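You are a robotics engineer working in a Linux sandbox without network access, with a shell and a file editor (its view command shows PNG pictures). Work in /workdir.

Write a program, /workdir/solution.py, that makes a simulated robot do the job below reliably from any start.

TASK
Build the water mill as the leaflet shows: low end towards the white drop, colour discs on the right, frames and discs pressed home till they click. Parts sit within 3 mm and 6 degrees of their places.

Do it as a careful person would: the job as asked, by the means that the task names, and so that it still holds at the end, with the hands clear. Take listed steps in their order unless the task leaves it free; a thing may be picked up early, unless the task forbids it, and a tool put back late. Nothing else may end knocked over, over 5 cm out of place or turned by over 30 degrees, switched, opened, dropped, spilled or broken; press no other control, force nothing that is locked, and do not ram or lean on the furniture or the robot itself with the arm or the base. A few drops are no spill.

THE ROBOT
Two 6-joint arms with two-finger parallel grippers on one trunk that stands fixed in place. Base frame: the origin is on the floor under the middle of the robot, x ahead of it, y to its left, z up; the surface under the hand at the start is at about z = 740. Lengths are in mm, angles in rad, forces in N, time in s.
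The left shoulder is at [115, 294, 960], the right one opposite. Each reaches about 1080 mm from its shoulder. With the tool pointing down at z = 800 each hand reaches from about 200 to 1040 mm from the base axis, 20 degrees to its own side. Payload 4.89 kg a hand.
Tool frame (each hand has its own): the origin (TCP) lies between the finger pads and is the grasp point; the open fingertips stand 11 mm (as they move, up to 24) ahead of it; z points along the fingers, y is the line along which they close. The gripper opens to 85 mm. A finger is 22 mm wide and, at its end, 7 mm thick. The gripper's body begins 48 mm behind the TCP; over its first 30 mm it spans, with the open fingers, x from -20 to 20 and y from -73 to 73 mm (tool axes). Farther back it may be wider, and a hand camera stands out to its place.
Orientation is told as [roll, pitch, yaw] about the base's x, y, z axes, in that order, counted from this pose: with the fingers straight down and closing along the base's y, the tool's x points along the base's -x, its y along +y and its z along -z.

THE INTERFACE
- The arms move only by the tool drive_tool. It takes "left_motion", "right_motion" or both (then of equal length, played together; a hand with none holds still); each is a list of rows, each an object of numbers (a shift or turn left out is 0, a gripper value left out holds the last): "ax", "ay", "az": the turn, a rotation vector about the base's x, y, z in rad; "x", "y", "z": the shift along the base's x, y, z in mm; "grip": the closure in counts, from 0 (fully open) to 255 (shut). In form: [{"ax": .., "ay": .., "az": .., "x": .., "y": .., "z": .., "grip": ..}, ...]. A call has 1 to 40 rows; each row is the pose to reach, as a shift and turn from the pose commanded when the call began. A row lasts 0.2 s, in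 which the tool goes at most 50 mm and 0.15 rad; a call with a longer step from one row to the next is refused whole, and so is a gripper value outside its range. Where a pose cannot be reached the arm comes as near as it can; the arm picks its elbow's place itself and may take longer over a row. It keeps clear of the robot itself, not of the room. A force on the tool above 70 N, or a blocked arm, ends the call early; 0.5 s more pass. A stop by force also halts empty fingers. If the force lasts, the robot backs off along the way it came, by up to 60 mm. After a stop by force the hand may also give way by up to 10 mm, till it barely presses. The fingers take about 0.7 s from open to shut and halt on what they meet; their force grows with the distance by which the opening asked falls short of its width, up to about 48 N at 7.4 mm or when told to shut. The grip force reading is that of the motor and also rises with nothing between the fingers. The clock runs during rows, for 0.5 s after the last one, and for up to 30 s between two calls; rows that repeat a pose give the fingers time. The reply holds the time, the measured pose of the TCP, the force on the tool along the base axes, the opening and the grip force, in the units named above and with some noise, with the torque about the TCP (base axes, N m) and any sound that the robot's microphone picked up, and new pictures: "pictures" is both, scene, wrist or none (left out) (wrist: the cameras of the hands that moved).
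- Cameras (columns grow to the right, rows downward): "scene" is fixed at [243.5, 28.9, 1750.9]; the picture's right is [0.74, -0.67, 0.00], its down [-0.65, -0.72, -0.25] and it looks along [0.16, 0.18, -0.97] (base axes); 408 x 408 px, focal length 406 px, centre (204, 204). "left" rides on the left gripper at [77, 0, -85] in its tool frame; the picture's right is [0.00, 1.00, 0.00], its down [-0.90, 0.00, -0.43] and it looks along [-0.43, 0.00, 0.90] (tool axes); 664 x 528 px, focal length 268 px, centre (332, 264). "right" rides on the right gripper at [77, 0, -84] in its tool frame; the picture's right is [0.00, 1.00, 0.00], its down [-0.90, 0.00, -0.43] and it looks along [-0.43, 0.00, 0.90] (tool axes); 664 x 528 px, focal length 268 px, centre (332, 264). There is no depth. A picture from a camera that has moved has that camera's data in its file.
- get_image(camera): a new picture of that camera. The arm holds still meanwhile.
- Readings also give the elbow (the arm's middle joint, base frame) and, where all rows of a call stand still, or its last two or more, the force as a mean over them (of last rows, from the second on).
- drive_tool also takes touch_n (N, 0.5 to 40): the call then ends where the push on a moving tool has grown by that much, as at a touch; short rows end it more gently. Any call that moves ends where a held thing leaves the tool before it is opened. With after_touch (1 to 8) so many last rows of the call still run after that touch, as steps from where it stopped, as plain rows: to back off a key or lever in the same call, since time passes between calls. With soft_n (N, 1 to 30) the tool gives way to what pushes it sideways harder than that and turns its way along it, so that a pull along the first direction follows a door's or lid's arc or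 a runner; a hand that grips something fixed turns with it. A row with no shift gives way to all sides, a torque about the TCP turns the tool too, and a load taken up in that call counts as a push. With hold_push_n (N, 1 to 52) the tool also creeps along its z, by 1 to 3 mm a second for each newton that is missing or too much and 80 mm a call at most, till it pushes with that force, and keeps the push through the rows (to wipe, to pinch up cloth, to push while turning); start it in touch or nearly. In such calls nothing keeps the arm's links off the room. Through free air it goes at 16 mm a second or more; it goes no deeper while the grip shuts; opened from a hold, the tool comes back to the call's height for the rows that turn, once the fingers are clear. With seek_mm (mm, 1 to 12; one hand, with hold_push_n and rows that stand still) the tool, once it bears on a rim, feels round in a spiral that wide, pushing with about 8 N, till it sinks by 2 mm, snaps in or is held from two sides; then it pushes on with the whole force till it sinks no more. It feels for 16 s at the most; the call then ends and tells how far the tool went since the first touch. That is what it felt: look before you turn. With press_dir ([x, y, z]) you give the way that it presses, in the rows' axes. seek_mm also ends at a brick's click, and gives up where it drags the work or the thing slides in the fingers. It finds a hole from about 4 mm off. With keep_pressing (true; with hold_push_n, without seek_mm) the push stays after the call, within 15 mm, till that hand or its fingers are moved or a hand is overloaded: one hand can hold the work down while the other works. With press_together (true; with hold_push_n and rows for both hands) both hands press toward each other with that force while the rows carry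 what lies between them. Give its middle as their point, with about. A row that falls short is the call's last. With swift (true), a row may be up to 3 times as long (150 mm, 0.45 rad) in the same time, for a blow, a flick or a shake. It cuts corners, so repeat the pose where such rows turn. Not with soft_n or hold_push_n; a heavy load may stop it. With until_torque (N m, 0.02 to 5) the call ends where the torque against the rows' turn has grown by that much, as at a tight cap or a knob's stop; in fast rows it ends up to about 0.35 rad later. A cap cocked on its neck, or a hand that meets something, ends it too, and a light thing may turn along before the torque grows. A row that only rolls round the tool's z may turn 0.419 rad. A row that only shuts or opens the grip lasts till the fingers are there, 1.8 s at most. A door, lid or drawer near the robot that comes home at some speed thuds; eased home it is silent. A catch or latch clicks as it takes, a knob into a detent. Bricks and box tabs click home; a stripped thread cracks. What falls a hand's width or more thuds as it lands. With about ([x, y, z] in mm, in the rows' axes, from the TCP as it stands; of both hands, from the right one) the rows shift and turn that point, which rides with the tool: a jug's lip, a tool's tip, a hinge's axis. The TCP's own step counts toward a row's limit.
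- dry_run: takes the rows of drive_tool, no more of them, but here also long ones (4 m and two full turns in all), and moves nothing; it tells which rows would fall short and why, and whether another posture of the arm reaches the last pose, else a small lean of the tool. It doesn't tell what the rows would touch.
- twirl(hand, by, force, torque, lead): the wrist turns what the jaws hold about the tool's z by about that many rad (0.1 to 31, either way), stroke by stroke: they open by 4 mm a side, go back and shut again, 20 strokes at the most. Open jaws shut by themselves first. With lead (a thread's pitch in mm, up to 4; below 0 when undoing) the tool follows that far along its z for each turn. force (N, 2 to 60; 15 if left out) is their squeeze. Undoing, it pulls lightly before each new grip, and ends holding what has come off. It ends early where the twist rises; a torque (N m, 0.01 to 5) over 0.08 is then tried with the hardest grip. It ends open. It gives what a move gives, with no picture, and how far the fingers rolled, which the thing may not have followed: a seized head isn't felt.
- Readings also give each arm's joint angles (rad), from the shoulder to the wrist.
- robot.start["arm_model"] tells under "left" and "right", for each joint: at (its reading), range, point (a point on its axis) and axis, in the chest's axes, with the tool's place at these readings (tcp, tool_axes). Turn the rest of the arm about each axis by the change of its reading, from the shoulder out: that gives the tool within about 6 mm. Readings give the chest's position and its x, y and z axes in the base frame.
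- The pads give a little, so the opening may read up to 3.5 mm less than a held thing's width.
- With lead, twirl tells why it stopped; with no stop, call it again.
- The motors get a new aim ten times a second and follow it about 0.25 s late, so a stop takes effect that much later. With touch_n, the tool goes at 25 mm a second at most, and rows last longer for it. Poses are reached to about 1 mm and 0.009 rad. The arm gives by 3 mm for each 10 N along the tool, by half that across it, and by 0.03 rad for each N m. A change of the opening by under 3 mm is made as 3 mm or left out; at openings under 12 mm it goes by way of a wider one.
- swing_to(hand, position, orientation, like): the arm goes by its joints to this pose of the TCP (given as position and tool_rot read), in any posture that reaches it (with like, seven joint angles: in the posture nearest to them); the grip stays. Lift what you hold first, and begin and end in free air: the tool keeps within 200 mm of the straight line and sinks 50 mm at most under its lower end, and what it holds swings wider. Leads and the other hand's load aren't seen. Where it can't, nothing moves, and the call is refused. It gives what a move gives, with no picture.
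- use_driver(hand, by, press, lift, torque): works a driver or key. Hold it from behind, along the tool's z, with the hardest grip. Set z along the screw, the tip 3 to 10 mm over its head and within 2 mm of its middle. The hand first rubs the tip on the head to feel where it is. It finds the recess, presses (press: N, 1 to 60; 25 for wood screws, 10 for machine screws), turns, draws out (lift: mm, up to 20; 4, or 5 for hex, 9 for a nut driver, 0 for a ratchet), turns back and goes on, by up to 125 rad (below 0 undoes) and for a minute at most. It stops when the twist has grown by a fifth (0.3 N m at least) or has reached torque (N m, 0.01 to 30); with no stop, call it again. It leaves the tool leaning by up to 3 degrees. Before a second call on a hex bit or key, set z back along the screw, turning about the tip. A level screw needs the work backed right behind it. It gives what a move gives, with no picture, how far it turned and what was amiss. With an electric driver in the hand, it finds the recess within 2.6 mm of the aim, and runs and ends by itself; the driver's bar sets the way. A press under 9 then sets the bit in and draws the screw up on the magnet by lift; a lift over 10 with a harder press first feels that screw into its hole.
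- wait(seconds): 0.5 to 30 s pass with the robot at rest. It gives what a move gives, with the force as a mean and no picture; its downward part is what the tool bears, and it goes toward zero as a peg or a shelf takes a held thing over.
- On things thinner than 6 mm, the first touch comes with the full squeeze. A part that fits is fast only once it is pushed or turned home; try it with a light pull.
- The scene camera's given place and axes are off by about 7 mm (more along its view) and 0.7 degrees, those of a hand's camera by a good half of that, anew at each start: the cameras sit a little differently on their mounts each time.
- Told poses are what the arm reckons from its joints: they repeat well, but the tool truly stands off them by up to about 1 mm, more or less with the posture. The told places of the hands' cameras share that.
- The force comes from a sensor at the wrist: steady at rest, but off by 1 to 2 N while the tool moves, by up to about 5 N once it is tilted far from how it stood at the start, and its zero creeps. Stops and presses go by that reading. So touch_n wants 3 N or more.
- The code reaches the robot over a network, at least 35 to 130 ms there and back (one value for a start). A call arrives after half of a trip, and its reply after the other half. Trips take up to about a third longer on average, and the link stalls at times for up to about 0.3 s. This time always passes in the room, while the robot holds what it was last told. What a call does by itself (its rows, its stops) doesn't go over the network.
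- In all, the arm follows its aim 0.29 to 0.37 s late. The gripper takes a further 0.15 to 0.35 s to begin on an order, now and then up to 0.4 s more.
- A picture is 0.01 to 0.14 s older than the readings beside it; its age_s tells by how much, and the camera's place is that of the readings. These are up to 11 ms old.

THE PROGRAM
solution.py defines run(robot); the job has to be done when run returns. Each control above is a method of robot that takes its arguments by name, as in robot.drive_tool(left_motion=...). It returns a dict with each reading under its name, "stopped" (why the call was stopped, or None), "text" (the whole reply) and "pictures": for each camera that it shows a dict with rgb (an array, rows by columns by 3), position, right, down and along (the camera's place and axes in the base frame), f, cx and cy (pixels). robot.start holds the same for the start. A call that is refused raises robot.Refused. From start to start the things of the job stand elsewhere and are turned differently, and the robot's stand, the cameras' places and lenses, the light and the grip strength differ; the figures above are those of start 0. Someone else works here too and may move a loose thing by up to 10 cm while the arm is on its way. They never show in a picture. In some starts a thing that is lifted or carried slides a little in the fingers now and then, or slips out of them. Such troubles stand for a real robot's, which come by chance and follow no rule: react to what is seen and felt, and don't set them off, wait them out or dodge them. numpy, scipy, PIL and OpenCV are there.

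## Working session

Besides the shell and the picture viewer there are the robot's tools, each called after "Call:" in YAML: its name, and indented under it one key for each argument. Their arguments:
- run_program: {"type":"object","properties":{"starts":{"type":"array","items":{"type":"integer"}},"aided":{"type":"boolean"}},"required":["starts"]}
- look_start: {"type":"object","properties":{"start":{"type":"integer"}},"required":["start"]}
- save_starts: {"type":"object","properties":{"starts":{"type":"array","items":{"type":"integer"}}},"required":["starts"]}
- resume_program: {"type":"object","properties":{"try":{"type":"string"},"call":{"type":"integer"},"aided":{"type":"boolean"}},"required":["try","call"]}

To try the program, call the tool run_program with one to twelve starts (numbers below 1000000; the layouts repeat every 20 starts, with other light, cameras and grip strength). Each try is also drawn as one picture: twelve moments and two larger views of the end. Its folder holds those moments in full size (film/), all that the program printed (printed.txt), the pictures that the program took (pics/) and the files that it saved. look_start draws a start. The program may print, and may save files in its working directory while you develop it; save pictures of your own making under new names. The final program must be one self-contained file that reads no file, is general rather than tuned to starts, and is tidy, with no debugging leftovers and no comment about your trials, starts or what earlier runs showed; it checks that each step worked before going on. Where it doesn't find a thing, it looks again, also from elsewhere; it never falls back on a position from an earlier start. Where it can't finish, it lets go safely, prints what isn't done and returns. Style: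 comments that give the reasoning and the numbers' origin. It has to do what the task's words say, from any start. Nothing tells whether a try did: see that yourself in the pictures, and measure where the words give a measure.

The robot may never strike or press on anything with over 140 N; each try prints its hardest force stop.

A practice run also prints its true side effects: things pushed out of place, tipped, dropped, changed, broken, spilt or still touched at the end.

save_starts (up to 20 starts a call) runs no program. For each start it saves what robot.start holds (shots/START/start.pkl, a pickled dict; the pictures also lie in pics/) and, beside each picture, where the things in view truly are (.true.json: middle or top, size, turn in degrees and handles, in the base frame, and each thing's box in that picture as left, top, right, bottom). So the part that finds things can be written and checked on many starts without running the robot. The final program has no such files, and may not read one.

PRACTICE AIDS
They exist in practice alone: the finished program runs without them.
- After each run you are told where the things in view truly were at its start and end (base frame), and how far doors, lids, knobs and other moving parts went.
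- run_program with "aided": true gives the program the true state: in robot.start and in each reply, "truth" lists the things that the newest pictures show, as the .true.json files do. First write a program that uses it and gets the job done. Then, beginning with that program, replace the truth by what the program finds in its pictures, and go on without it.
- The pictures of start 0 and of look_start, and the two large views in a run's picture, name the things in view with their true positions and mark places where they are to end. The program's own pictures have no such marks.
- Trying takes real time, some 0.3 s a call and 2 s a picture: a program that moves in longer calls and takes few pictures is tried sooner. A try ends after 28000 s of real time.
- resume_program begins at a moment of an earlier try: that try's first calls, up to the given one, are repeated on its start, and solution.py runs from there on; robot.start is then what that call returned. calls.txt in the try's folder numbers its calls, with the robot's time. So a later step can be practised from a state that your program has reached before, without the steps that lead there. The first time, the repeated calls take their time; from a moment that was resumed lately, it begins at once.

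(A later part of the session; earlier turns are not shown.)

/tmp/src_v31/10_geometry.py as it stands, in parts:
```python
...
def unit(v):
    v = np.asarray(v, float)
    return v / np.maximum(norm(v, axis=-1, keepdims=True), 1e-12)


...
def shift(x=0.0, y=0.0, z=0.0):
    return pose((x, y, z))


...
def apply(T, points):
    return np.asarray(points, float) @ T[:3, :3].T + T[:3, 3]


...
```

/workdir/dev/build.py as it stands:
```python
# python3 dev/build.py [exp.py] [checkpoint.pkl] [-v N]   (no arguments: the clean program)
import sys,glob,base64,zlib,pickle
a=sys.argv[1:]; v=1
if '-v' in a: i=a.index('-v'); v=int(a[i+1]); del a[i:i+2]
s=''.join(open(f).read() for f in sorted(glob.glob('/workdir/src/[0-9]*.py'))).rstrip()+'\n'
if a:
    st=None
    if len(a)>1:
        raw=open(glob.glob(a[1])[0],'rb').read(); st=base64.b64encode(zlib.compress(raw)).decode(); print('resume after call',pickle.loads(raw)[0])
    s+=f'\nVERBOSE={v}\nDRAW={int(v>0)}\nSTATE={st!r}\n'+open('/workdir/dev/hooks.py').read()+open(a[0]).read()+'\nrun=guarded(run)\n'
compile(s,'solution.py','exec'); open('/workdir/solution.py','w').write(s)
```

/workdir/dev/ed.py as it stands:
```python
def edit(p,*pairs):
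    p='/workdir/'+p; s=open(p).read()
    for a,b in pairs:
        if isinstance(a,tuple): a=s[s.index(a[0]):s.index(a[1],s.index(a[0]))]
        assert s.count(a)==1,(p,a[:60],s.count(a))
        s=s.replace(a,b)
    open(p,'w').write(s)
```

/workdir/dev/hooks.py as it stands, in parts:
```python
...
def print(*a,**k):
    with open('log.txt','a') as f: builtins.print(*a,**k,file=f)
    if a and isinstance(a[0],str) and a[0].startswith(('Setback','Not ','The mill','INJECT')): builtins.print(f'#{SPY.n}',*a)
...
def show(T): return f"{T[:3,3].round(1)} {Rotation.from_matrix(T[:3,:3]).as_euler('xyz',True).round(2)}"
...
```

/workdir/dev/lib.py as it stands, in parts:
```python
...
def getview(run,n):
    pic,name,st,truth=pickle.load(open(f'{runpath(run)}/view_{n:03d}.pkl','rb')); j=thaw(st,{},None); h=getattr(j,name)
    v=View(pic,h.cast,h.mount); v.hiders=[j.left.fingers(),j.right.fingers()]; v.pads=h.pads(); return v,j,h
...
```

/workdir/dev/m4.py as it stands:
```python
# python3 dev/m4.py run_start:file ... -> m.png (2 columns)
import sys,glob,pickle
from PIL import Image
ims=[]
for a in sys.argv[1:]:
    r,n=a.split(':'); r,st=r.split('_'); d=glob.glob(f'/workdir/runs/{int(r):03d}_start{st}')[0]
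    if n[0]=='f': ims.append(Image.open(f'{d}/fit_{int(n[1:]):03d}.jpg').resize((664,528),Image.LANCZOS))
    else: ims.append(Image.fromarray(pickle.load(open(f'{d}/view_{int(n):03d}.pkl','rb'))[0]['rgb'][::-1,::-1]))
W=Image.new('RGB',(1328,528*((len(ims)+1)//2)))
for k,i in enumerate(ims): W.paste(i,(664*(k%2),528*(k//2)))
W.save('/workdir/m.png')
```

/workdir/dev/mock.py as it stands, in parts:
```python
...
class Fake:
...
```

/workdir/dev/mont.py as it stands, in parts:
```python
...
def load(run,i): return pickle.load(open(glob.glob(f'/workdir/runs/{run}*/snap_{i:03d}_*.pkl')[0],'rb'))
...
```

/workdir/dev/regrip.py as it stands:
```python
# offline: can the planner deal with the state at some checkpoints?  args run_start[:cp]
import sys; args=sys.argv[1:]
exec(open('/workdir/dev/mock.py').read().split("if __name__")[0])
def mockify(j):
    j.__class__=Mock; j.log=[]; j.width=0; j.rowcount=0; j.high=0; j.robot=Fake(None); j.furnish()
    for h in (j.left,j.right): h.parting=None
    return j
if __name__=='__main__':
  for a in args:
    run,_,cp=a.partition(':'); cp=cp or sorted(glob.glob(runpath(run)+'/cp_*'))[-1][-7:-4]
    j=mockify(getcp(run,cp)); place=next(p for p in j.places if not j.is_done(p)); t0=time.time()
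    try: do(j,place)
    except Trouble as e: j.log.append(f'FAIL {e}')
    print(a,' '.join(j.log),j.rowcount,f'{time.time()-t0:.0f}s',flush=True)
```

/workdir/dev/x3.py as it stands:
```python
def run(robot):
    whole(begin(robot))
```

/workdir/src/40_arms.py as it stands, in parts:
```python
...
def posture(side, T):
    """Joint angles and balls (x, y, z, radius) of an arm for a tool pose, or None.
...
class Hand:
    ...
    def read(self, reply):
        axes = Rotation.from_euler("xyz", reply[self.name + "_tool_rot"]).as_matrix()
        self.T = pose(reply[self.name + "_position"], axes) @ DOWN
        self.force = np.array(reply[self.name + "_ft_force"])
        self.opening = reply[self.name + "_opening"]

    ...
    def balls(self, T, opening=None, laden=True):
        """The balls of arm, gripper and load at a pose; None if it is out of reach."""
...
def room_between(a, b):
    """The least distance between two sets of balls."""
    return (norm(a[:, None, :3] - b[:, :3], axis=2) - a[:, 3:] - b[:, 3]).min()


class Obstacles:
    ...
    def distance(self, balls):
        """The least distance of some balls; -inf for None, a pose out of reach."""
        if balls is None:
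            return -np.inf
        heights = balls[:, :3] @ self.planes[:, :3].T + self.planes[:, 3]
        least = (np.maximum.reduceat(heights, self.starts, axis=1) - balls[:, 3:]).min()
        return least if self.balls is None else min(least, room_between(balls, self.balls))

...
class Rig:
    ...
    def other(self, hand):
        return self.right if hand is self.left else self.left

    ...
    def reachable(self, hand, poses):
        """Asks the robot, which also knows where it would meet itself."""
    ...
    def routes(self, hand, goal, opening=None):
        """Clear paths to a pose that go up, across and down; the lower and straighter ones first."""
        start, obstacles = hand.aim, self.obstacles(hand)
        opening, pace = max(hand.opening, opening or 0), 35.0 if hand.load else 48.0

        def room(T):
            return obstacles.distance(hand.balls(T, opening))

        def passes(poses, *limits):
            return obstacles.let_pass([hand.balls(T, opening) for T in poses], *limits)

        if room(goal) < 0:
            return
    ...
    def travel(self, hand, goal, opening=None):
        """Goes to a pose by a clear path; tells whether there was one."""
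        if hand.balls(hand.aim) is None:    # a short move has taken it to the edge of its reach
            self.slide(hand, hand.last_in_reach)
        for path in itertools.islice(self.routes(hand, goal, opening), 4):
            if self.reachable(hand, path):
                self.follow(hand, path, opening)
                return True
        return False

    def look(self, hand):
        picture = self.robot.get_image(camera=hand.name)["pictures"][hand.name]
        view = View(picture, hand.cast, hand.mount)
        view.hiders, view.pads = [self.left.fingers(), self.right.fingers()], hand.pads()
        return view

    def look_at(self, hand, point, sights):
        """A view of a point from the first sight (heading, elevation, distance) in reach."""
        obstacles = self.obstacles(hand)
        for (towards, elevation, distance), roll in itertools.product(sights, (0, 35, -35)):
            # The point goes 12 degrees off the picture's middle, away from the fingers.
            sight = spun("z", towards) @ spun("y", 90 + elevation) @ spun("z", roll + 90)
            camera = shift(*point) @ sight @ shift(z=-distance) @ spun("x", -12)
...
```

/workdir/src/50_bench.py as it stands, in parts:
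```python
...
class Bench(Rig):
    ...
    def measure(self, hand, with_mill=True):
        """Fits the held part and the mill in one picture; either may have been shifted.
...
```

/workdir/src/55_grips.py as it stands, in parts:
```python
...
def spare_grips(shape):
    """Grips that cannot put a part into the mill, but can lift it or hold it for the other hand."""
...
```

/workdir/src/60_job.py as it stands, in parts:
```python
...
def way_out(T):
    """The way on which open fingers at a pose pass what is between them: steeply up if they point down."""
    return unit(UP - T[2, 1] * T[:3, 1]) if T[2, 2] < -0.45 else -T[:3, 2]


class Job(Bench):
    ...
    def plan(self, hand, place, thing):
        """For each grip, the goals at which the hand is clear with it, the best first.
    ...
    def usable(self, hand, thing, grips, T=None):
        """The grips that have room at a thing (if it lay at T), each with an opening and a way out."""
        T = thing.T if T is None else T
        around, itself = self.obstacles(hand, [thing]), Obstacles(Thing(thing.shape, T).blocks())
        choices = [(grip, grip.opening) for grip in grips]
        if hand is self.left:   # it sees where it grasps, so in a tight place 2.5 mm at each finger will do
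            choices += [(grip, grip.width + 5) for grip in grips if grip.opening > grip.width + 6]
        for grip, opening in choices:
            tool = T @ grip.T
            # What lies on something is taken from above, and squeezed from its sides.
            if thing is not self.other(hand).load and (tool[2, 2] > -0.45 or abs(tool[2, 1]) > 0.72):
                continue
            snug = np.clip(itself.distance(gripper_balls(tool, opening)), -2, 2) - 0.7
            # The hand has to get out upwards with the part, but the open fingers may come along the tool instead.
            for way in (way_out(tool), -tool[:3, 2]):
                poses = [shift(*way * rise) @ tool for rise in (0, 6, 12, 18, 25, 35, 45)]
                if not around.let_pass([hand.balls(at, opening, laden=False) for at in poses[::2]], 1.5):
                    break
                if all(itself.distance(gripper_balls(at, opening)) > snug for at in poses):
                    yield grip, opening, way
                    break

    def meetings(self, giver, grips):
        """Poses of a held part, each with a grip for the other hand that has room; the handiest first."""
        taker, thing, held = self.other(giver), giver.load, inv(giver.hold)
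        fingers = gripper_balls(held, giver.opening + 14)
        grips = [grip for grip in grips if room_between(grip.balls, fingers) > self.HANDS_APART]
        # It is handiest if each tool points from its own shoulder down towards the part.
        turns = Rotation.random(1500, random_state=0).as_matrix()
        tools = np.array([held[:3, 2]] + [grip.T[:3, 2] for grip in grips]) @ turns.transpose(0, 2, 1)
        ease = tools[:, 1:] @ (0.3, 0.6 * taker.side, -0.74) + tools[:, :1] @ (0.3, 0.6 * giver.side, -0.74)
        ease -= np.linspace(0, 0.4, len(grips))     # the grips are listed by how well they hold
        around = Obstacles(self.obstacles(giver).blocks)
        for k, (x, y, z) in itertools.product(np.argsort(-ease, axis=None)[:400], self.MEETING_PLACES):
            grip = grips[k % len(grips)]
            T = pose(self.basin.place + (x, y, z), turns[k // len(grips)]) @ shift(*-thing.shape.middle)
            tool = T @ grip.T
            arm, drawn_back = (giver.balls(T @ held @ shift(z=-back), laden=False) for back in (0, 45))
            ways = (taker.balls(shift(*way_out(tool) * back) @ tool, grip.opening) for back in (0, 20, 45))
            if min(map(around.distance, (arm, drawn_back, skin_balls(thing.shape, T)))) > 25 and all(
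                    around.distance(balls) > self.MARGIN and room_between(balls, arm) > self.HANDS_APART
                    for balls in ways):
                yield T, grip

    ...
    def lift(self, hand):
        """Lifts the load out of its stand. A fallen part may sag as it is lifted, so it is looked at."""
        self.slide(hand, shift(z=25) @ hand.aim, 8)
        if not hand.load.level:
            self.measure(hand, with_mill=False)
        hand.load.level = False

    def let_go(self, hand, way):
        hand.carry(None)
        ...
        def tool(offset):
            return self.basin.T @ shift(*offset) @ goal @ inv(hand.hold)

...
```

```bash
cd /workdir && grep -v dry runs/037_start20/log.txt | cut -c1-230 | sed -n 1,130p
```

```text
#134 t194.1 l 13r  p[406.2, 165.1, 1109.1] F[0.8, 0.1, -0.8] M[0.02, 0.11, -0.01] o85.1  
#135 look left
#137 t196.2 l 6r  p[416.4, 62.5, 1071.6] F[1.0, 1.1, 0.2] M[-0.17, 0.19, -0.06] o85.1  
#138 look left
#140 t200.5 l 17r  p[512.0, 196.9, 1051.9] F[-0.6, -1.9, 0.0] M[0.3, -0.06, -0.03] o85.1  
#141 look left
   fit basin sup 0.93 n 1509 dx [-0.03 -0.09 -1.39] [ 0.14  0.1  -0.06] -> [512.3 165.  738.6] [ 0.14  0.1  -0.32]
   search tray [(0.98, [514.0, -95.0, 740.0], 0), (0.98, [514.0, -95.0, 740.0], 0), (0.98, [510.0, -94.0, 741.0], 0)]
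   search tray [(0.92, [484.0, 424.0, 742.0], 4), (0.91, [487.0, 424.0, 742.0], 4), (0.91, [485.0, 424.0, 742.0], 4)]
#143 t205.0 l 12r  p[441.0, 260.0, 1012.6] F[1.6, -0.6, -0.6] M[0.08, 0.22, 0.06] o85.1  
#144 look left
#146 t208.3 l 12r  p[523.3, 191.0, 1012.9] F[-0.4, -0.5, -1.1] M[0.16, -0.04, -0.01] o85.1  
#147 look left
#149 t213.3 l 20r  p[460.0, 319.9, 1007.9] F[1.0, 1.0, -0.2] M[-0.13, 0.15, -0.05] o85.1  
#150 t214.8 l 4r  p[450.4, 338.7, 1007.1] F[0.9, 0.1, -0.2] M[-0.05, 0.13, -0.04] o85.1  
#151 look left
   search frame [(0.15, [493.0, 289.0, 749.0], -114), (0.14, [503.0, 285.0, 749.0], -125), (0.14, [501.0, 277.0, 749.0], -134)]
   RECOGNISED frame 3 views near [524. 275. 798.] [525.  209.2 766.3] [-71.04  -0.22  -0.39]
   fit wheel sup 0.87 n 486 dx [-0.23  0.16 -0.72] [ 0.25 -0.   -0.1 ] -> [505.6 -94.8 786.3] [ 0.25 -0.   -0.19]
   fit wheel sup 0.83 n 492 dx [-0.29 -0.01 -0.81] [0.21 0.   0.02] -> [605.8 -95.6 786.2] [0.21 0.   0.1 ]
   fit bridge sup 0.88 n 304 dx [-0.14 -0.03 -0.19] [ 0.02 -0.06 -0.09] -> [536.  368.8 744.8] [ 0.02 -0.06 93.96]
   fit hopper sup 0.97 n 210 dx [ 0.18 -0.03 -0.58] [-0.02  0.1   0.37] -> [408.6 -28.6 747.4] [-0.02  0.1  -0.2 ]
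   fit disc sup 0.74 n 171 dx [ 0.5  -0.46 -0.13] [0.01 0.01 0.67] -> [388.4 476.7 744.9] [ 0.01  0.01 -4.1 ]
   fit disc sup 0.79 n 177 dx [-0.09 -0.41 -0.04] [-0.    0.   -3.27] -> [395.  377.6 745. ] [-0.    0.   -2.35]
   fit strainer sup 0.98 n 137 dx [-0.27  0.3   0.1 ] [-0.02 -0.   -0.18] -> [ 409.9 -158.3  745.1] [-0.02 -0.    2.38]
== checkpoint 151 after call 151
===== second frame cpu 8
   TAKE frame [525.  209.2 766.3] [-71.04  -0.22  -0.39] None
#153 t223.4 l 12r g166  p[523.8, 354.4, 884.9] F[0.4, 0.2, 0.4] M[0.0, 0.06, 0.0] o29.2  
#154 look left
   fit frame sup 0.98 n 201 dx [0.27 0.99 0.  ] [ 0.22  0.04 -0.03] -> [525.4 208.5 766.5] [-70.82  -0.24  -0.34]
#155 t224.7 l 2r  p[523.7, 353.5, 876.3] F[0.4, 1.0, 0.9] M[-0.09, 0.06, -0.01] o29.2  
#156 t227.0 l 8r {'touch_n': 8} p[524.2, 353.7, 841.5] F[0.3, 0.8, 0.7] M[-0.07, 0.07, 0.02] o29.2  
#157 t228.5 l 2r g255  p[524.2, 353.6, 841.6] F[0.8, 0.6, 0.7] M[-0.12, 0.13, -0.02] o26.5  
   TAKE frame [525.4 208.5 766.5] [-70.82  -0.24  -0.34] lean in part 62 dir [ 0.    0.88 -0.47] world [ 0.   -0.15 -0.99] w26.4
#158 t230.2 l 5r  p[524.0, 353.0, 865.8] F[0.2, 0.3, -0.7] M[0.01, 0.04, 0.0] o26.5  
#159 look left
   fit frame sup 0.83 n 150 dx [-0.52 -0.56  0.57] [ 0.46 -0.09  0.16] -> [524.  206.9 791.1] [-71.14   0.08  -0.43]
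#161 t236.1 l 20r  p[459.3, 231.8, 1134.5] F[1.2, 1.5, -0.5] M[-0.17, 0.23, -0.05] o26.5  
#162 t240.4 l 18r  p[531.6, 27.9, 1135.3] F[1.5, 2.5, -1.0] M[-0.33, 0.14, -0.2] o26.5  
#163 look left
   fit frame sup 0.86 n 135 dx [-0.83 -0.69 -0.26] [-0.05  0.22 -0.17] -> [483.2  65.3 982.5] [ -27.63   -9.54 -152.97]
#165 t245.5 r 20r g171  p[424.5, -86.8, 1119.7] F[0.9, 1.0, -0.2] M[-0.12, 0.06, 0.01] o28.4  
#166 t248.0 r 9r g171  p[454.8, -14.3, 1109.0] F[-8.8, -3.1, 4.2] M[-0.25, 0.04, 0.01] o31.1  
#167 t249.9 r 2r  p[455.0, -9.8, 1099.5] F[0.3, 0.9, -0.2] M[-0.15, 0.05, 0.02] o32.4 stopped in row 2 (right hand): the held thing left the tool; the commanded pose is now the measured one 
Setback: the right hand fell short: stopped in row 2 (right hand): the held thing left the tool; the commanded pose is now the measured one.
#169 t252.0 r 20r  p[424.6, -42.3, 1119.5] F[1.5, 1.8, 0.2] M[-0.23, 0.17, 0.01] o28.1 stopped in row 6 (right hand): the held thing left the tool; the commanded pose is now the measured one 
Setback: the right hand fell short: stopped in row 6 (right hand): the held thing left the tool; the commanded pose is now the measured one.
#171 t256.9 r 20r  p[307.8, -335.8, 1119.9] F[-0.6, -0.1, -0.6] M[0.03, -0.08, 0.0] o28.1  
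#172 t258.4 r 4r  p[289.9, -380.4, 1120.0] F[-0.5, -0.5, -0.1] M[0.08, -0.07, 0.0] o28.1  
#174 t264.0 l 20r  p[421.1, 182.9, 1124.3] F[0.5, 0.2, -1.2] M[-0.04, 0.15, 0.03] o26.5  
#175 t267.6 l 15r  p[550.5, -37.0, 931.6] F[-1.4, -3.0, -2.7] M[0.51, -0.04, -0.19] o26.5  
#176 t272.0 l 20r {'touch_n': 4} p[551.1, -37.1, 906.7] F[-1.2, -3.2, -0.9] M[0.44, -0.08, -0.15] o26.5 stopped in row 19 (left hand): the force on the tool changed by as much as was asked; the commanded pose now l 
#177 t273.4 l 2r g166  p[551.1, -37.3, 907.1] F[-1.6, -3.3, 0.0] M[0.57, -0.2, -0.19] o30.1  
#178 t275.1 l 5r  p[550.1, -37.7, 951.8] F[-1.1, -3.1, -2.7] M[0.52, -0.04, -0.16] o30.4  
#180 t279.1 l 16r  p[405.5, 165.1, 1109.2] F[0.7, -0.2, -0.6] M[0.04, 0.1, 0.01] o30.4  
#181 t280.8 l 2r g0  p[405.5, 165.2, 1109.2] F[0.6, 0.0, -0.7] M[0.01, 0.1, 0.0] o85.1  
#182 look left
#184 t282.9 l 6r  p[416.6, 62.4, 1071.1] F[0.8, 1.1, 0.0] M[-0.14, 0.13, -0.04] o85.1  
#185 look left
#187 t287.2 l 17r  p[512.1, 196.6, 1051.0] F[0.4, -1.8, -0.5] M[0.31, 0.05, 0.05] o85.1  
#188 look left
   fit basin sup 0.88 n 1885 dx [-0.24  1.76 -1.26] [0.12 0.04 0.62] -> [512.1 166.8 738.7] [0.12 0.04 0.3 ]
   search tray [(0.96, [514.0, -95.0, 740.0], 0), (0.93, [510.0, -95.0, 741.0], 0), (0.92, [510.0, -95.0, 741.0], 0)]
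   search tray [(0.79, [489.0, 426.0, 742.0], 4), (0.74, [484.0, 425.0, 742.0], 4), (0.74, [485.0, 425.0, 742.0], 4)]
#190 t291.7 l 12r  p[461.4, 8.1, 1012.4] F[0.6, 0.6, -0.3] M[-0.07, 0.1, -0.01] o85.1  
#191 look left
#193 t295.0 l 12r  p[544.5, -60.7, 1012.9] F[-0.5, -1.0, -0.4] M[0.2, -0.06, -0.01] o85.1  
#194 look left
#196 t299.9 l 20r  p[502.6, 94.6, 1012.6] F[1.1, 0.4, -0.7] M[-0.08, 0.15, -0.07] o85.1  
#197 t300.8 l 1r  p[502.7, 94.7, 1012.8] F[1.1, 0.4, -0.7] M[-0.09, 0.14, -0.06] o85.1  
#198 look left
   search frame [(0.16, [512.0, 35.0, 750.0], 98), (0.16, [511.0, 28.0, 749.0], 107), (0.12, [500.0, 32.0, 749.0], 105)]
   RECOGNISED frame 3 views near [544.  22. 798.] [546.3 -48.3 753.7] [-82.07   2.65 -17.5 ]
   fit wheel sup 0.87 n 462 dx [ 0.26 -0.11 -0.8 ] [ 0.25 -0.    0.2 ] -> [505.9 -94.9 786.2] [ 0.25 -0.    0.01]
   fit wheel sup 0.81 n 461 dx [ 0.14  0.14 -0.73] [0.22 0.   0.05] -> [605.9 -95.4 786.3] [0.22 0.   0.15]
   fit bridge sup 0.88 n 811 dx [ 0.25 -0.07 -0.35] [-0.05 -0.23 -0.05] -> [536.  369.  744.6] [-0.05 -0.23 93.91]
   fit hopper sup 0.99 n 210 dx [-0.19 -0.05 -0.53] [-0.04  0.13 -0.08] -> [408.4 -28.7 747.5] [-0.04  0.13 -0.28]
   fit disc sup 0.81 n 170 dx [-0.3   0.27 -0.08] [0.01 0.   5.05] -> [388.1 477.  744.9] [0.01 0.   0.94]
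   fit disc sup 0.82 n 167 dx [ 0.13  0.05 -0.03] [ 0.    0.01 -3.77] -> [395.2 377.7 745. ] [ 0.    0.01 -6.12]
   fit strainer sup 0.98 n 136 dx [ 0.27 -0.31  0.1 ] [-0.02 -0.01  0.07] -> [ 410.2 -158.6  745.1] [-0.02 -0.01  2.45]
== checkpoint 198 after call 198
===== second frame cpu 18
   TAKE frame [546.3 -48.3 753.7] [-82.07   2.65 -17.5 ] None
#200 t309.1 l 20r g194  p[507.7, 40.0, 968.4] F[0.1, -0.6, 0.2] M[0.12, 0.03, 0.03] o20.3  
#201 t310.6 l 4r g194  p[507.6, 39.9, 834.4] F[-0.3, 0.1, 0.3] M[0.0, -0.02, 0.0] o20.3  
#202 look left
   fit frame sup 0.79 n 259 dx [-0.05 -0.15 -0.  ] [-0.1   0.01  0.05] -> [546.3 -48.4 753.5] [-81.97   2.68 -17.54]
#203 t311.9 l 2r  p[506.4, 40.7, 824.5] F[0.5, -0.7, -0.1] M[0.11, 0.07, 0.03] o20.3  
#204 t314.0 l 7r {'touch_n': 8} p[506.1, 39.9, 791.8] F[-0.4, 0.0, 4.6] M[0.03, 0.0, 0.03] o20.3  
#205 t315.6 l 2r g255  p[506.2, 40.2, 791.9] F[-1.2, -0.2, 6.2] M[-0.06, -0.07, -0.03] o17.3  
   TAKE frame [546.3 -48.4 753.5] [-81.97   2.68 -17.54] lean in part 90 dir [ 0.  1. -0.] world [-0.    0.15 -0.99] w17.3
#206 t317.5 l 5r  p[505.8, 40.6, 814.2] F[-0.1, -0.4, -1.8] M[0.14, 0.06, 0.02] o17.3  
#207 look left
   fit frame sup 0.82 n 153 dx [-0.59  0.01 -0.08] [0.25 1.05 0.02] -> [546.  -48.2 777.6] [-82.97   2.33 -17.61]
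Setback: the hands cannot meet at the frame.
#208 t325.3 l 7r {'touch_n': 4} p[506.3, 40.5, 791.9] F[-0.5, -0.6, 0.7] M[0.01, 0.04, 0.0] o17.3 stopped in row 7 (left hand): the force on the tool changed by as much as was asked; the commanded pose now li 
#209 t326.6 l 2r g194  p[506.1, 40.5, 792.1] F[0.0, -0.3, -0.3] M[0.05, -0.01, 0.0] o20.3  
#210 t328.3 l 5r  p[507.3, 40.1, 837.2] F[0.2, 0.2, -0.3] M[0.01, 0.05, 0.01] o20.3  
#212 t331.5 l 11r  p[405.1, 166.3, 1108.6] F[0.8, -0.2, -0.9] M[0.03, 0.09, 0.02] o20.3  
#213 t333.1 l 2r g0  p[405.0, 166.4, 1108.7] F[0.6, 0.3, -0.8] M[-0.04, 0.06, 0.0] o85.1  
#214 look left
#216 t335.2 l 6r  p[416.2, 64.0, 1071.9] F[0.5, 1.1, -0.5] M[-0.18, 0.1, -0.04] o85.1  
#217 look left
#219 t339.6 l 17r  p[512.3, 198.8, 1051.8] F[-0.7, -1.4, -1.2] M[0.3, -0.07, -0.02] o85.1  
#220 look left
   fit basin sup 0.89 n 1885 dx [-0.03  0.05 -1.27] [0.16 0.05 0.06] -> [512.1 166.9 738.7] [0.16 0.05 0.35]
   search tray [(0.94, [516.0, -96.0, 740.0], -1), (0.93, [512.0, -95.0, 741.0], 0), (0.91, [516.0, -95.0, 740.0], 0)]
   search tray [(0.81, [488.0, 425.0, 743.0], 5), (0.8, [489.0, 425.0, 743.0], 5), (0.77, [491.0, 427.0, 742.0], 5)]
#222 t343.9 l 12r  p[462.7, 7.3, 1013.0] F[0.3, 0.6, -0.8] M[-0.07, 0.06, 0.0] o85.1  
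#223 look left
#225 t347.2 l 12r  p[544.3, -61.8, 1012.9] F[-0.5, -0.9, -0.6] M[0.19, -0.06, -0.01] o85.1  
#226 look left
#228 t352.1 l 20r  p[502.8, 94.3, 1012.2] F[1.1, 0.5, -0.8] M[-0.11, 0.14, -0.07] o85.1  
#229 t353.0 l 1r  p[503.1, 93.8, 1012.2] F[1.3, 1.0, -0.5] M[-0.19, 0.18, -0.09] o85.1  
#230 look left
   search frame [(0.16, [511.0, 28.0, 749.0], 106), (0.16, [513.0, 34.0, 749.0], 100), (0.15, [512.0, 31.0, 750.0], 101)]
   RECOGNISED frame 3 views near [545.  22. 798.] [546.9 -49.1 753.6] [-82.07   2.59 -17.6 ]
   fit wheel sup 0.86 n 454 dx [ 1.1  -1.75 -0.7 ] [0.29 0.   0.9 ] -> [507.  -96.7 786.3] [0.29 0.   0.91]
   fit wheel sup 0.81 n 454 dx [ 1.7  -0.55 -0.8 ] [ 0.2  -0.   -0.24] -> [607.6 -96.  786.2] [ 0.2  -0.   -0.09]
   fit bridge sup 0.89 n 830 dx [ 0.02  0.05 -0.36] [-0.11 -0.24 -0.04] -> [536.  369.  744.6] [-0.11 -0.24 93.87]
   fit hopper sup 0.98 n 210 dx [ 1.56 -0.17 -0.62] [-0.02  0.15 -0.08] -> [409.9 -28.9 747.4] [-0.02  0.15 -0.36]
   fit disc sup 0.79 n 170 dx [ 0.28  0.31 -0.21] [ 0.01  0.02 -6.21] -> [388.3 477.3 744.8] [ 0.01  0.02 -5.26]
   fit disc sup 0.78 n 168 dx [-0.18  0.24 -0.14] [-0.02  0.01 -2.44] -> [395.  377.9 744.9] [-0.02  0.01 -8.56]
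   fit strainer sup 0.96 n 137 dx [ 1.23 -0.13  0.09] [-0.03 -0.01  0.02] -> [ 411.4 -158.7  745.1] [-0.03 -0.01  2.47]
== checkpoint 230 after call 230
===== second frame cpu 29
   TAKE frame [546.9 -49.1 753.6] [-82.07   2.59 -17.6 ] None
#232 t361.6 l 20r g194  p[508.4, 39.3, 968.1] F[0.2, -0.8, -0.8] M[0.15, 0.02, 0.02] o20.0  
#233 t363.1 l 4r g194  p[508.4, 39.3, 834.1] F[0.5, -0.5, 0.3] M[0.08, 0.08, 0.02] o20.0  
```

View /workdir/runs/037_start20/film.png

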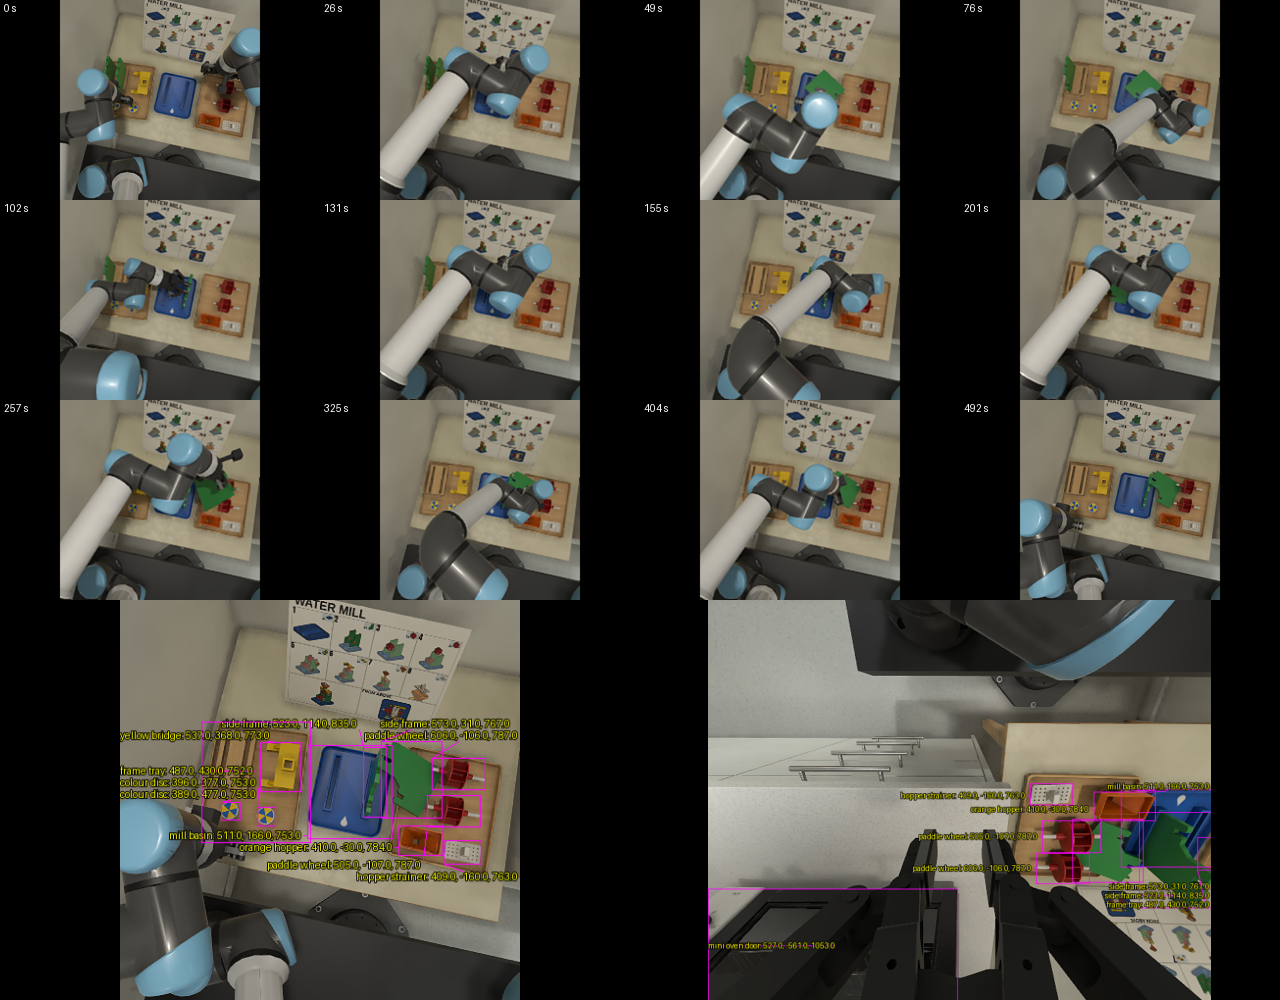

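```bash
cd /workdir && cat > /tmp/dbg.py <<'E'
import sys; sys.argv=sys.argv[:1]
exec(open('/workdir/dev/regrip.py').read().split("if __name__=='__main__':\n  for")[0])
v,j,h=getview('37_20',163); j=mockify(j); j.robot=Fake(None)
thing=j.left.load; place=j.places[1]
print(show(thing.T), show(j.left.T))
plans=j.plan(j.left,place,thing)
def apart(grip, others): return any(room_between(grip.balls, other.balls) > j.HANDS_APART for other in others)
spare = spare_grips(thing.shape)
helps = [grip for grip in spare if grip.opening > grip.width + 15 and apart(grip, plans)]
for T,g in itertools.islice(j.meetings(j.left,helps),3): print(show(T),show(g.T),g.T[:3,2].round(2))
T,g=next(j.meetings(j.left,helps))
grip,opening,way=next(j.usable(j.right,thing,[g]))
print(way,opening)
goal=shift(*way*45)@thing.T@g.T; print(show(goal))
path=next(j.routes(j.right,goal,opening))
for P in path[-14:]: print(show(P),why(j,j.right,P,opening),apply(inv(thing.T),P[:3,3]).round(1))
E
python3 /tmp/dbg.py; sed -n 160,170p runs/037_start20/calls.txt | cut -c1-200; python3 dev/m4.py 37_20:f163 37_20:f159
```

```text
[483.1  65.  983. ] [ -27.83   -9.4  -153.09] [ 531.6   27.9 1135.3] [168.2  -33.92 -56.41]
[482.3  65.8 983. ] [ -28.18   -9.39 -152.66] [70.1  0.  83.1] [180. -45. 180.] [-0.71  0.   -0.71]
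[482.3  65.8 983. ] [ -28.18   -9.39 -152.66] [70.1  0.  83.1] [180.  45.   0.] [-0.71  0.   -0.71]
[412.3  -4.2 943. ] [ -28.18   -9.39 -152.66] [70.1  0.  83.1] [180.  45.   0.] [-0.71  0.   -0.71]
[ 0.17240822 -0.42706253  0.88763337] 28
[ 457.5  -14.7 1106.9] [-147.84  -30.09    4.49]
[ 397.2 -146.2 1119.9] [-154.29   10.03  -53.96] 80:cam-room4 [192.3  82.3 164.3]
[ 403.9 -131.6 1119.9] [-151.59    6.99  -46.75] 74:finger-frame [179.9  72.4 161.5]
[ 410.6 -117.  1119.9] [-149.27    3.44  -39.84] 61:finger-frame [167.4  62.6 158.6]
[ 417.3 -102.4 1119.9] [-147.39   -0.55  -33.22] 49:finger-frame [155.   52.8 155.8]
[ 424.   -87.8 1119.9] [-145.98   -4.92  -26.83] 37:finger-frame [142.6  43.  152.9]
[ 430.7  -73.1 1119.9] [-145.09   -9.62  -20.62] 26:finger-frame [130.2  33.2 150.1]
[ 437.4  -58.5 1119.9] [-144.76  -14.55  -14.5 ] 15:finger-frame [117.8  23.4 147.2]
[ 444.1  -43.9 1119.9] [-145.05  -19.67   -8.37] 4:finger-frame [105.3  13.6 144.4]
[ 450.8  -29.3 1119.9] [-146.04  -24.88   -2.09] 2:finger-frame [ 92.9   3.8 141.5]
[ 457.5  -14.7 1119.9] [-147.84  -30.09    4.49] 1:finger-frame [ 80.5  -6.  138.7]
[ 457.5  -14.7 1119.9] [-147.84  -30.09    4.49] 1:finger-frame [ 80.5  -6.  138.7]
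[ 457.5  -14.7 1119.9] [-147.84  -30.09    4.49] 1:finger-frame [ 80.5  -6.  138.7]
[ 457.5  -14.7 1106.9] [-147.84  -30.09    4.49] 6:finger-frame [ 78.4   0.  127.3]
[ 457.5  -14.7 1106.9] [-147.84  -30.09    4.49] 6:finger-frame [ 78.4   0.  127.3]
160 231.4 s dry_run
161 236.1 s drive_tool
162 240.4 s drive_tool
163 240.4 s get_image
164 240.8 s dry_run
165 245.5 s drive_tool
166 248.0 s drive_tool
167 249.9 s drive_tool
168 250.1 s dry_run
169 252.0 s drive_tool
170 252.1 s dry_run
```

View /workdir/m.png

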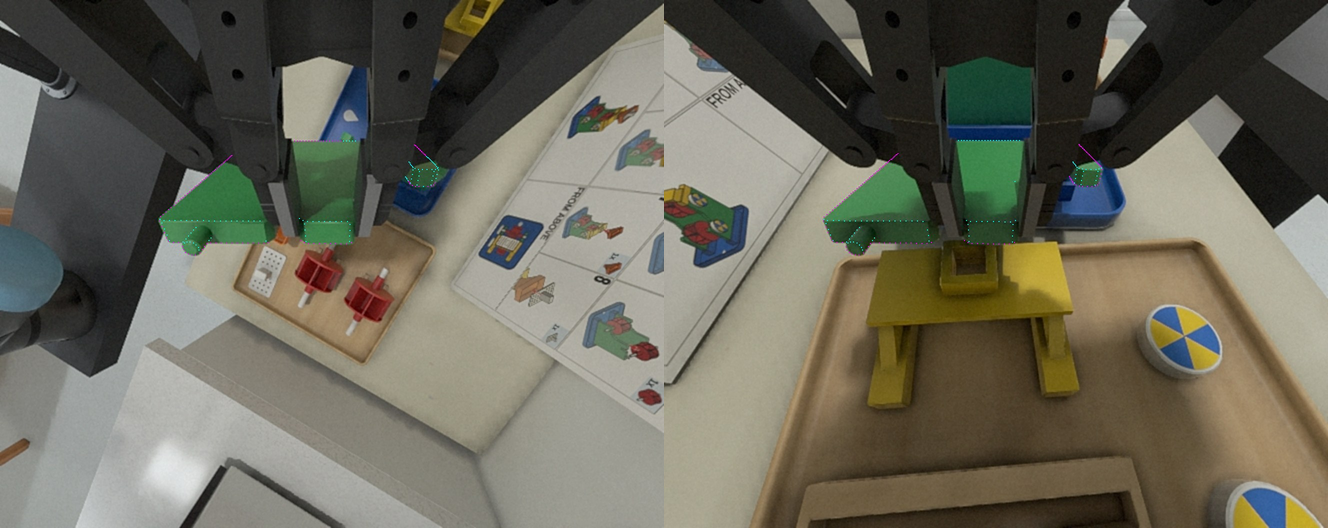

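```bash
cd /workdir && cat > /tmp/dbg.py <<'E'
import sys; sys.argv=sys.argv[:1]
exec(open('/workdir/dev/regrip.py').read().split("if __name__=='__main__':\n  for")[0])
v,j,h=getview('37_20',207); j=mockify(j); j.robot=Fake(None)
thing=j.left.load; place=j.places[1]
print(show(thing.T), show(j.left.T))
plans=j.plan(j.left,place,thing)
def apart(grip, others): return any(room_between(grip.balls, other.balls) > j.HANDS_APART for other in others)
spare = spare_grips(thing.shape)
helps = [grip for grip in spare if grip.opening > grip.width + 15 and apart(grip, plans)]
print([why(j,h,shift(z=z)@h.aim,h.opening) for z in range(0,300,15)])
for T,g in itertools.islice(j.meetings(j.left,helps),12): 
    goal=T@inv(h.hold); print(show(T),show(goal),why(j,h,goal,h.opening),posture(h.side,goal)[0].round(2),len(list(itertools.islice(j.routes(h,goal),2))))
print(posture(h.side,h.aim)[0].round(2))
E
python3 /tmp/dbg.py
```

```text
[545.9 -48.  775.8] [-81.92   2.57 -17.55] [505.8  40.6 814.2] [ 177.42    8.08 -108.09]
['-3:load-room5', '-5:load-wheel', '-1:load-room5', '1:load-room5', '2:load-room5', '2:load-frame', '2:load-frame', '2:load-frame', '4:load-frame', '6:load-frame', '9:load-room5', '11:load-room5', '12:load-room5', '13:load-room5', '14:load-room5', '16:load-room5', '17:load-room5', '18:load-room5', '19:load-room5', '21:load-room5']
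[474.6  82.3 994.7] [ -41.93   -8.61 -149.93] [ 557.5   92.5 1057.6] [-167.38   47.41  129.28] 41:load-frame [ 0.06  0.04  2.1   2.6   0.83 -0.74] 0
[474.6  82.3 994.7] [ -41.93   -8.61 -149.93] [ 557.5   92.5 1057.6] [-167.38   47.41  129.28] 41:load-frame [ 0.06  0.04  2.1   2.6   0.83 -0.74] 0
[404.6  12.3 954.7] [ -41.93   -8.61 -149.93] [ 487.5   22.5 1017.6] [-167.38   47.41  129.28] 61:load-frame [ 0.25  0.07  2.23  2.9   0.92 -0.53] 0
[ 433.6   32.1 1021.5] [ -55.04  -41.68 -111.47] [ 512.7  100.4 1025.2] [-132.65   25.48 -176.66] 62:finger-frame [ 0.03 -0.    2.31  2.83  0.79  0.12] 0
[ 433.6   32.1 1021.5] [ -55.04  -41.68 -111.47] [ 512.7  100.4 1025.2] [-132.65   25.48 -176.66] 62:finger-frame [ 0.03 -0.    2.31  2.83  0.79  0.12] 0
[363.6 -37.9 981.5] [ -55.04  -41.68 -111.47] [442.7  30.4 985.2] [-132.65   25.48 -176.66] 79:finger-frame [0.25 0.08 2.42 3.19 0.91 0.36] 0
[485.   93.9 999. ] [ -46.62    0.66 -154.  ] [ 561.1   88.1 1070.5] [178.96  43.38 115.13] 44:load-frame [ 0.11  0.02  2.04  2.54  0.96 -0.86] 0
[485.   93.9 999. ] [ -46.62    0.66 -154.  ] [ 561.1   88.1 1070.5] [178.96  43.38 115.13] 44:load-frame [ 0.11  0.02  2.04  2.54  0.96 -0.86] 0
[482.1  67.6 983.1] [ -28.18   -9.39 -152.66] [ 558.5   91.  1050.5] [-160.96   60.48  133.94] 34:load-frame [-0.01  0.13  2.22  2.97  0.61 -0.68] 0
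[412.1  -2.4 943.1] [ -28.18   -9.39 -152.66] [ 488.5   21.  1010.5] [-160.96   60.48  133.94] 71:load-frame [ 0.18  0.21  2.34  3.35  0.73 -0.44] 0
[ 430.3   14.3 1039.2] [-71.26 -45.74 -88.26] [ 492.4   97.3 1025.1] [-132.69   13.1  -164.72] 61:load-frame [ 0.08 -0.06  2.33  2.8   0.88  0.44] 0
[360.3 -55.7 999.2] [-71.26 -45.74 -88.26] [422.4  27.3 985.1] [-132.69   13.1  -164.72] 92:finger-frame [0.31 0.02 2.43 3.13 1.01 0.68] 0
[0.53 0.51 1.81 2.25 1.7  1.79]
```

```bash
cd /workdir && python3 - <<'E'
exec(open('dev/ed.py').read())
edit('src/40_arms.py',
("""        opening, pace = max(hand.opening, opening or 0), 35.0 if hand.load else 48.0
""","""        pace = 35.0 if hand.load else 48.0
"""),
("""        \"\"\"Goes to a pose by a clear path; tells whether there was one.\"\"\"
""","""        \"\"\"Goes to a pose by a clear path, if need be with another opening; tells whether there was one.\"\"\"
"""),
("""            if self.reachable(hand, path):
                self.follow(hand, path, opening)
                return True
        return False
""","""            if self.reachable(hand, path):
                if opening is not None and opening < hand.opening - 3:      # the path has no room for more
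                    self.grip(hand, opening)
                self.follow(hand, path, opening)
                return True
        return False

    def work_free(self, hand):
        \"\"\"Takes a hemmed-in hand up and aside, each step to where it and its load have the most room.\"\"\"
        obstacles, path = self.obstacles(hand), [hand.aim]
        steps = [shift(*10 * unit((x, y, 1))) for x, y in itertools.product((0, -1, 1, -3, 3), repeat=2)]
        while obstacles.distance(hand.balls(path[-1])) < self.MARGIN and len(path) < 16:
            path.append(max((S @ path[-1] for S in steps),
                            key=lambda T: obstacles.distance(hand.balls(T)) + 0.3 * T[2, 3]))
        if len(path) > 1:
            self.follow(hand, path[1:] + path[-1:])
"""))
edit('src/60_job.py',
("""            # The hand has to get out upwards with the part, but the open fingers may come along the tool instead.
            for way in (way_out(tool), -tool[:3, 2]):
""","""            # A hand that does not see comes along its tool, so that it keeps off the part until the last.
            for way in (way_out(tool), -tool[:3, 2]) if hand is self.left else (-tool[:3, 2],):
"""),
("""            ways = (taker.balls(shift(*way_out(tool) * back) @ tool, grip.opening) for back in (0, 20, 45))
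""","""            ways = (taker.balls(tool @ shift(z=-back), grip.opening) for back in (0, 20, 45))
"""),
("""            self.measure(hand, with_mill=False)
        hand.load.level = False
""","""            self.measure(hand, with_mill=False)
            self.work_free(hand)
        hand.load.level = False
"""))
E
cat > /tmp/dbg.py <<'E'
import sys; sys.argv=sys.argv[:1]
exec(open('/workdir/dev/regrip.py').read().split("if __name__=='__main__':\n  for")[0])
v,j,h=getview('37_20',207); j=mockify(j); j.robot=Fake(None)
_f=j.follow
def follow(h,p,g=None):
    for P in p: print(P[:3,3].round(),why(j,h,P,h.opening))
    _f(h,p,g)
j.follow=follow
j.work_free(h)
E
python3 /tmp/dbg.py;  python3 dev/regrip.py 37_20:151 37_20:198 34_40:287 34_40:244 31_17 27_27 27_25
```

```text
[499.  41. 822.] -4:load-wheel
[499.  41. 832.] -3:load-wheel
[499.  41. 842.] 0:load-wheel
[499.  41. 852.] 1:load-wheel
[499.  41. 862.] 1:load-wheel
[499.  41. 872.] 2:load-frame
[499.  33. 879.] 8:load-wheel
[493.  28. 885.] 12:load-wheel
[493.  28. 885.] 12:load-wheel
37_20:151 | none g28 Rspare(w12) g0 h312 l0 243 5s
37_20:198 | none spare(w17.3) Rspare(w12) g0 h416 l0 266 3s
34_40:287 | none spare(w48.0) Rspare(w16.0) g15 h254 l32 r40 354 8s
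34_40:244 | none spare(w48.0) Rspare(w16.0) g7 h246 l25 r40 263 7s
31_17 | g80 h179 l40 r25 187 3s
27_27 | none spare(w26.4) Rspare(w12) g0 h337 l0 254 2s
27_25 | none none - - - - - - - - - - - - - - FAIL the second frame lies out of reach 0 3s
```

```bash
cd /workdir && sed 's/    whole(begin(robot))/    j=begin(robot); j.places=j.places[:2]; Job.inspect=lambda s:True; Job.SETBACKS=5; whole(j)/' dev/x3.py > dev/x13.py; python3 dev/build.py dev/x13.py runs/037_start20/cp_151.pkl
```

```text
resume after call 151
```

Call:
resume_program:
  try: "037_start20"
  call: 151

```text
start 20: the program ran to its end; ended at 334 s after 72 calls; force stops 0; side effects: none; picture: runs/039_start20/film.png
truly, at the start (base frame, mm): mill basin middle [511.0, 165.0, 753.0], turned -91.0 degrees; paddle wheel middle [603.0, -105.0, 787.0], turned 93.0 degrees; paddle wheel middle [503.0, -104.0, 787.0], turned 93.0 degrees; yellow bridge middle [536.0, 365.0, 773.0], turned 4.0 degrees; orange hopper middle [408.0, -29.0, 784.0], turned -91.0 degrees; hopper strainer middle [408.0, -159.0, 763.0], turned -88.0 degrees; side frame middle [529.0, 521.0, 836.0], turned -86.0 degrees; colour disc middle [389.0, 476.0, 753.0], turned -61.0 degrees; side frame middle [532.0, 464.0, 836.0], turned -86.0 degrees; colour disc middle [396.0, 376.0, 753.0], turned -36.0 degrees; frame tray middle [488.0, 426.0, 752.0], turned -86.0 degrees; wheel tray middle [512.0, -96.0, 753.0], turned -91.0 degrees; water mill leaflet middle [824.0, 190.0, 873.0], turned -92.0 degrees
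truly, at the end (base frame, mm): mill basin middle [512.0, 164.0, 753.0], turned -91.0 degrees; paddle wheel middle [603.0, -105.0, 787.0], turned 93.0 degrees; paddle wheel middle [503.0, -104.0, 787.0], turned 93.0 degrees; yellow bridge middle [537.0, 368.0, 773.0], turned 3.0 degrees; orange hopper middle [408.0, -29.0, 784.0], turned -91.0 degrees; hopper strainer middle [408.0, -159.0, 763.0], turned -88.0 degrees; side frame middle [525.0, 216.0, 835.0], turned -91.0 degrees; colour disc middle [389.0, 477.0, 753.0], turned -61.0 degrees; side frame middle [524.0, 112.0, 835.0], turned -91.0 degrees; colour disc middle [396.0, 377.0, 753.0], turned -36.0 degrees; mini oven door middle [527.0, -561.0, 1053.0], turned to -0.0 degrees (shut 0.0, open 88.0); frame tray middle [487.0, 430.0, 752.0], turned -86.0 degrees
truly, parts that move: mini oven door turns from 0 (shut) to 88 (open) degrees: -0 at the start, -0 to -0 on the way, -0 at the end
#223 The mill is built.
```

```bash
cd /workdir && python3 dev/build.py dev/x13.py runs/037_start20/cp_198.pkl
```

```text
resume after call 198
```

Call:
resume_program:
  try: "037_start20"
  call: 198

```text
start 20: the program ran to its end; ended at 448 s after 104 calls; force stops 0; side effects: none; picture: runs/040_start20/film.png
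truly, at the start (base frame, mm): mill basin middle [511.0, 165.0, 753.0], turned -91.0 degrees; paddle wheel middle [603.0, -105.0, 787.0], turned 93.0 degrees; paddle wheel middle [503.0, -104.0, 787.0], turned 93.0 degrees; yellow bridge middle [536.0, 365.0, 773.0], turned 4.0 degrees; orange hopper middle [408.0, -29.0, 784.0], turned -91.0 degrees; hopper strainer middle [408.0, -159.0, 763.0], turned -88.0 degrees; side frame middle [529.0, 521.0, 836.0], turned -86.0 degrees; colour disc middle [389.0, 476.0, 753.0], turned -61.0 degrees; side frame middle [532.0, 464.0, 836.0], turned -86.0 degrees; colour disc middle [396.0, 376.0, 753.0], turned -36.0 degrees; frame tray middle [488.0, 426.0, 752.0], turned -86.0 degrees; wheel tray middle [512.0, -96.0, 753.0], turned -91.0 degrees; water mill leaflet middle [824.0, 190.0, 873.0], turned -92.0 degrees
truly, at the end (base frame, mm): mill basin middle [513.0, 169.0, 753.0], turned -90.0 degrees; paddle wheel middle [604.0, -130.0, 788.0], turned 95.0 degrees; paddle wheel middle [503.0, -104.0, 787.0], turned 95.0 degrees; yellow bridge middle [537.0, 368.0, 773.0], turned 4.0 degrees; orange hopper middle [408.0, -29.0, 784.0], turned -91.0 degrees; hopper strainer middle [408.0, -159.0, 763.0], turned -88.0 degrees; side frame middle [525.0, 221.0, 835.0], turned -90.0 degrees; colour disc middle [389.0, 477.0, 753.0], turned -61.0 degrees; side frame middle [525.0, 117.0, 835.0], turned -90.0 degrees; colour disc middle [396.0, 377.0, 753.0], turned -36.0 degrees; mini oven door middle [527.0, -561.0, 1053.0], turned to -0.0 degrees (shut 0.0, open 88.0); frame tray middle [487.0, 430.0, 752.0], turned -86.0 degrees
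truly, parts that move: mini oven door turns from 0 (shut) to 88 (open) degrees: -0 at the start, -0 to -0 on the way, -0 at the end
#302 The mill is built.
```

```bash
cd /workdir && rm -rf /tmp/src_v40 && cp -r src /tmp/src_v40 && python3 dev/build.py dev/x3.py && df -h /workdir | tail -1 && du -sh runs
```

```text
/dev/vda        252G  5.2G   76G   7% /
3.8G	runs
```

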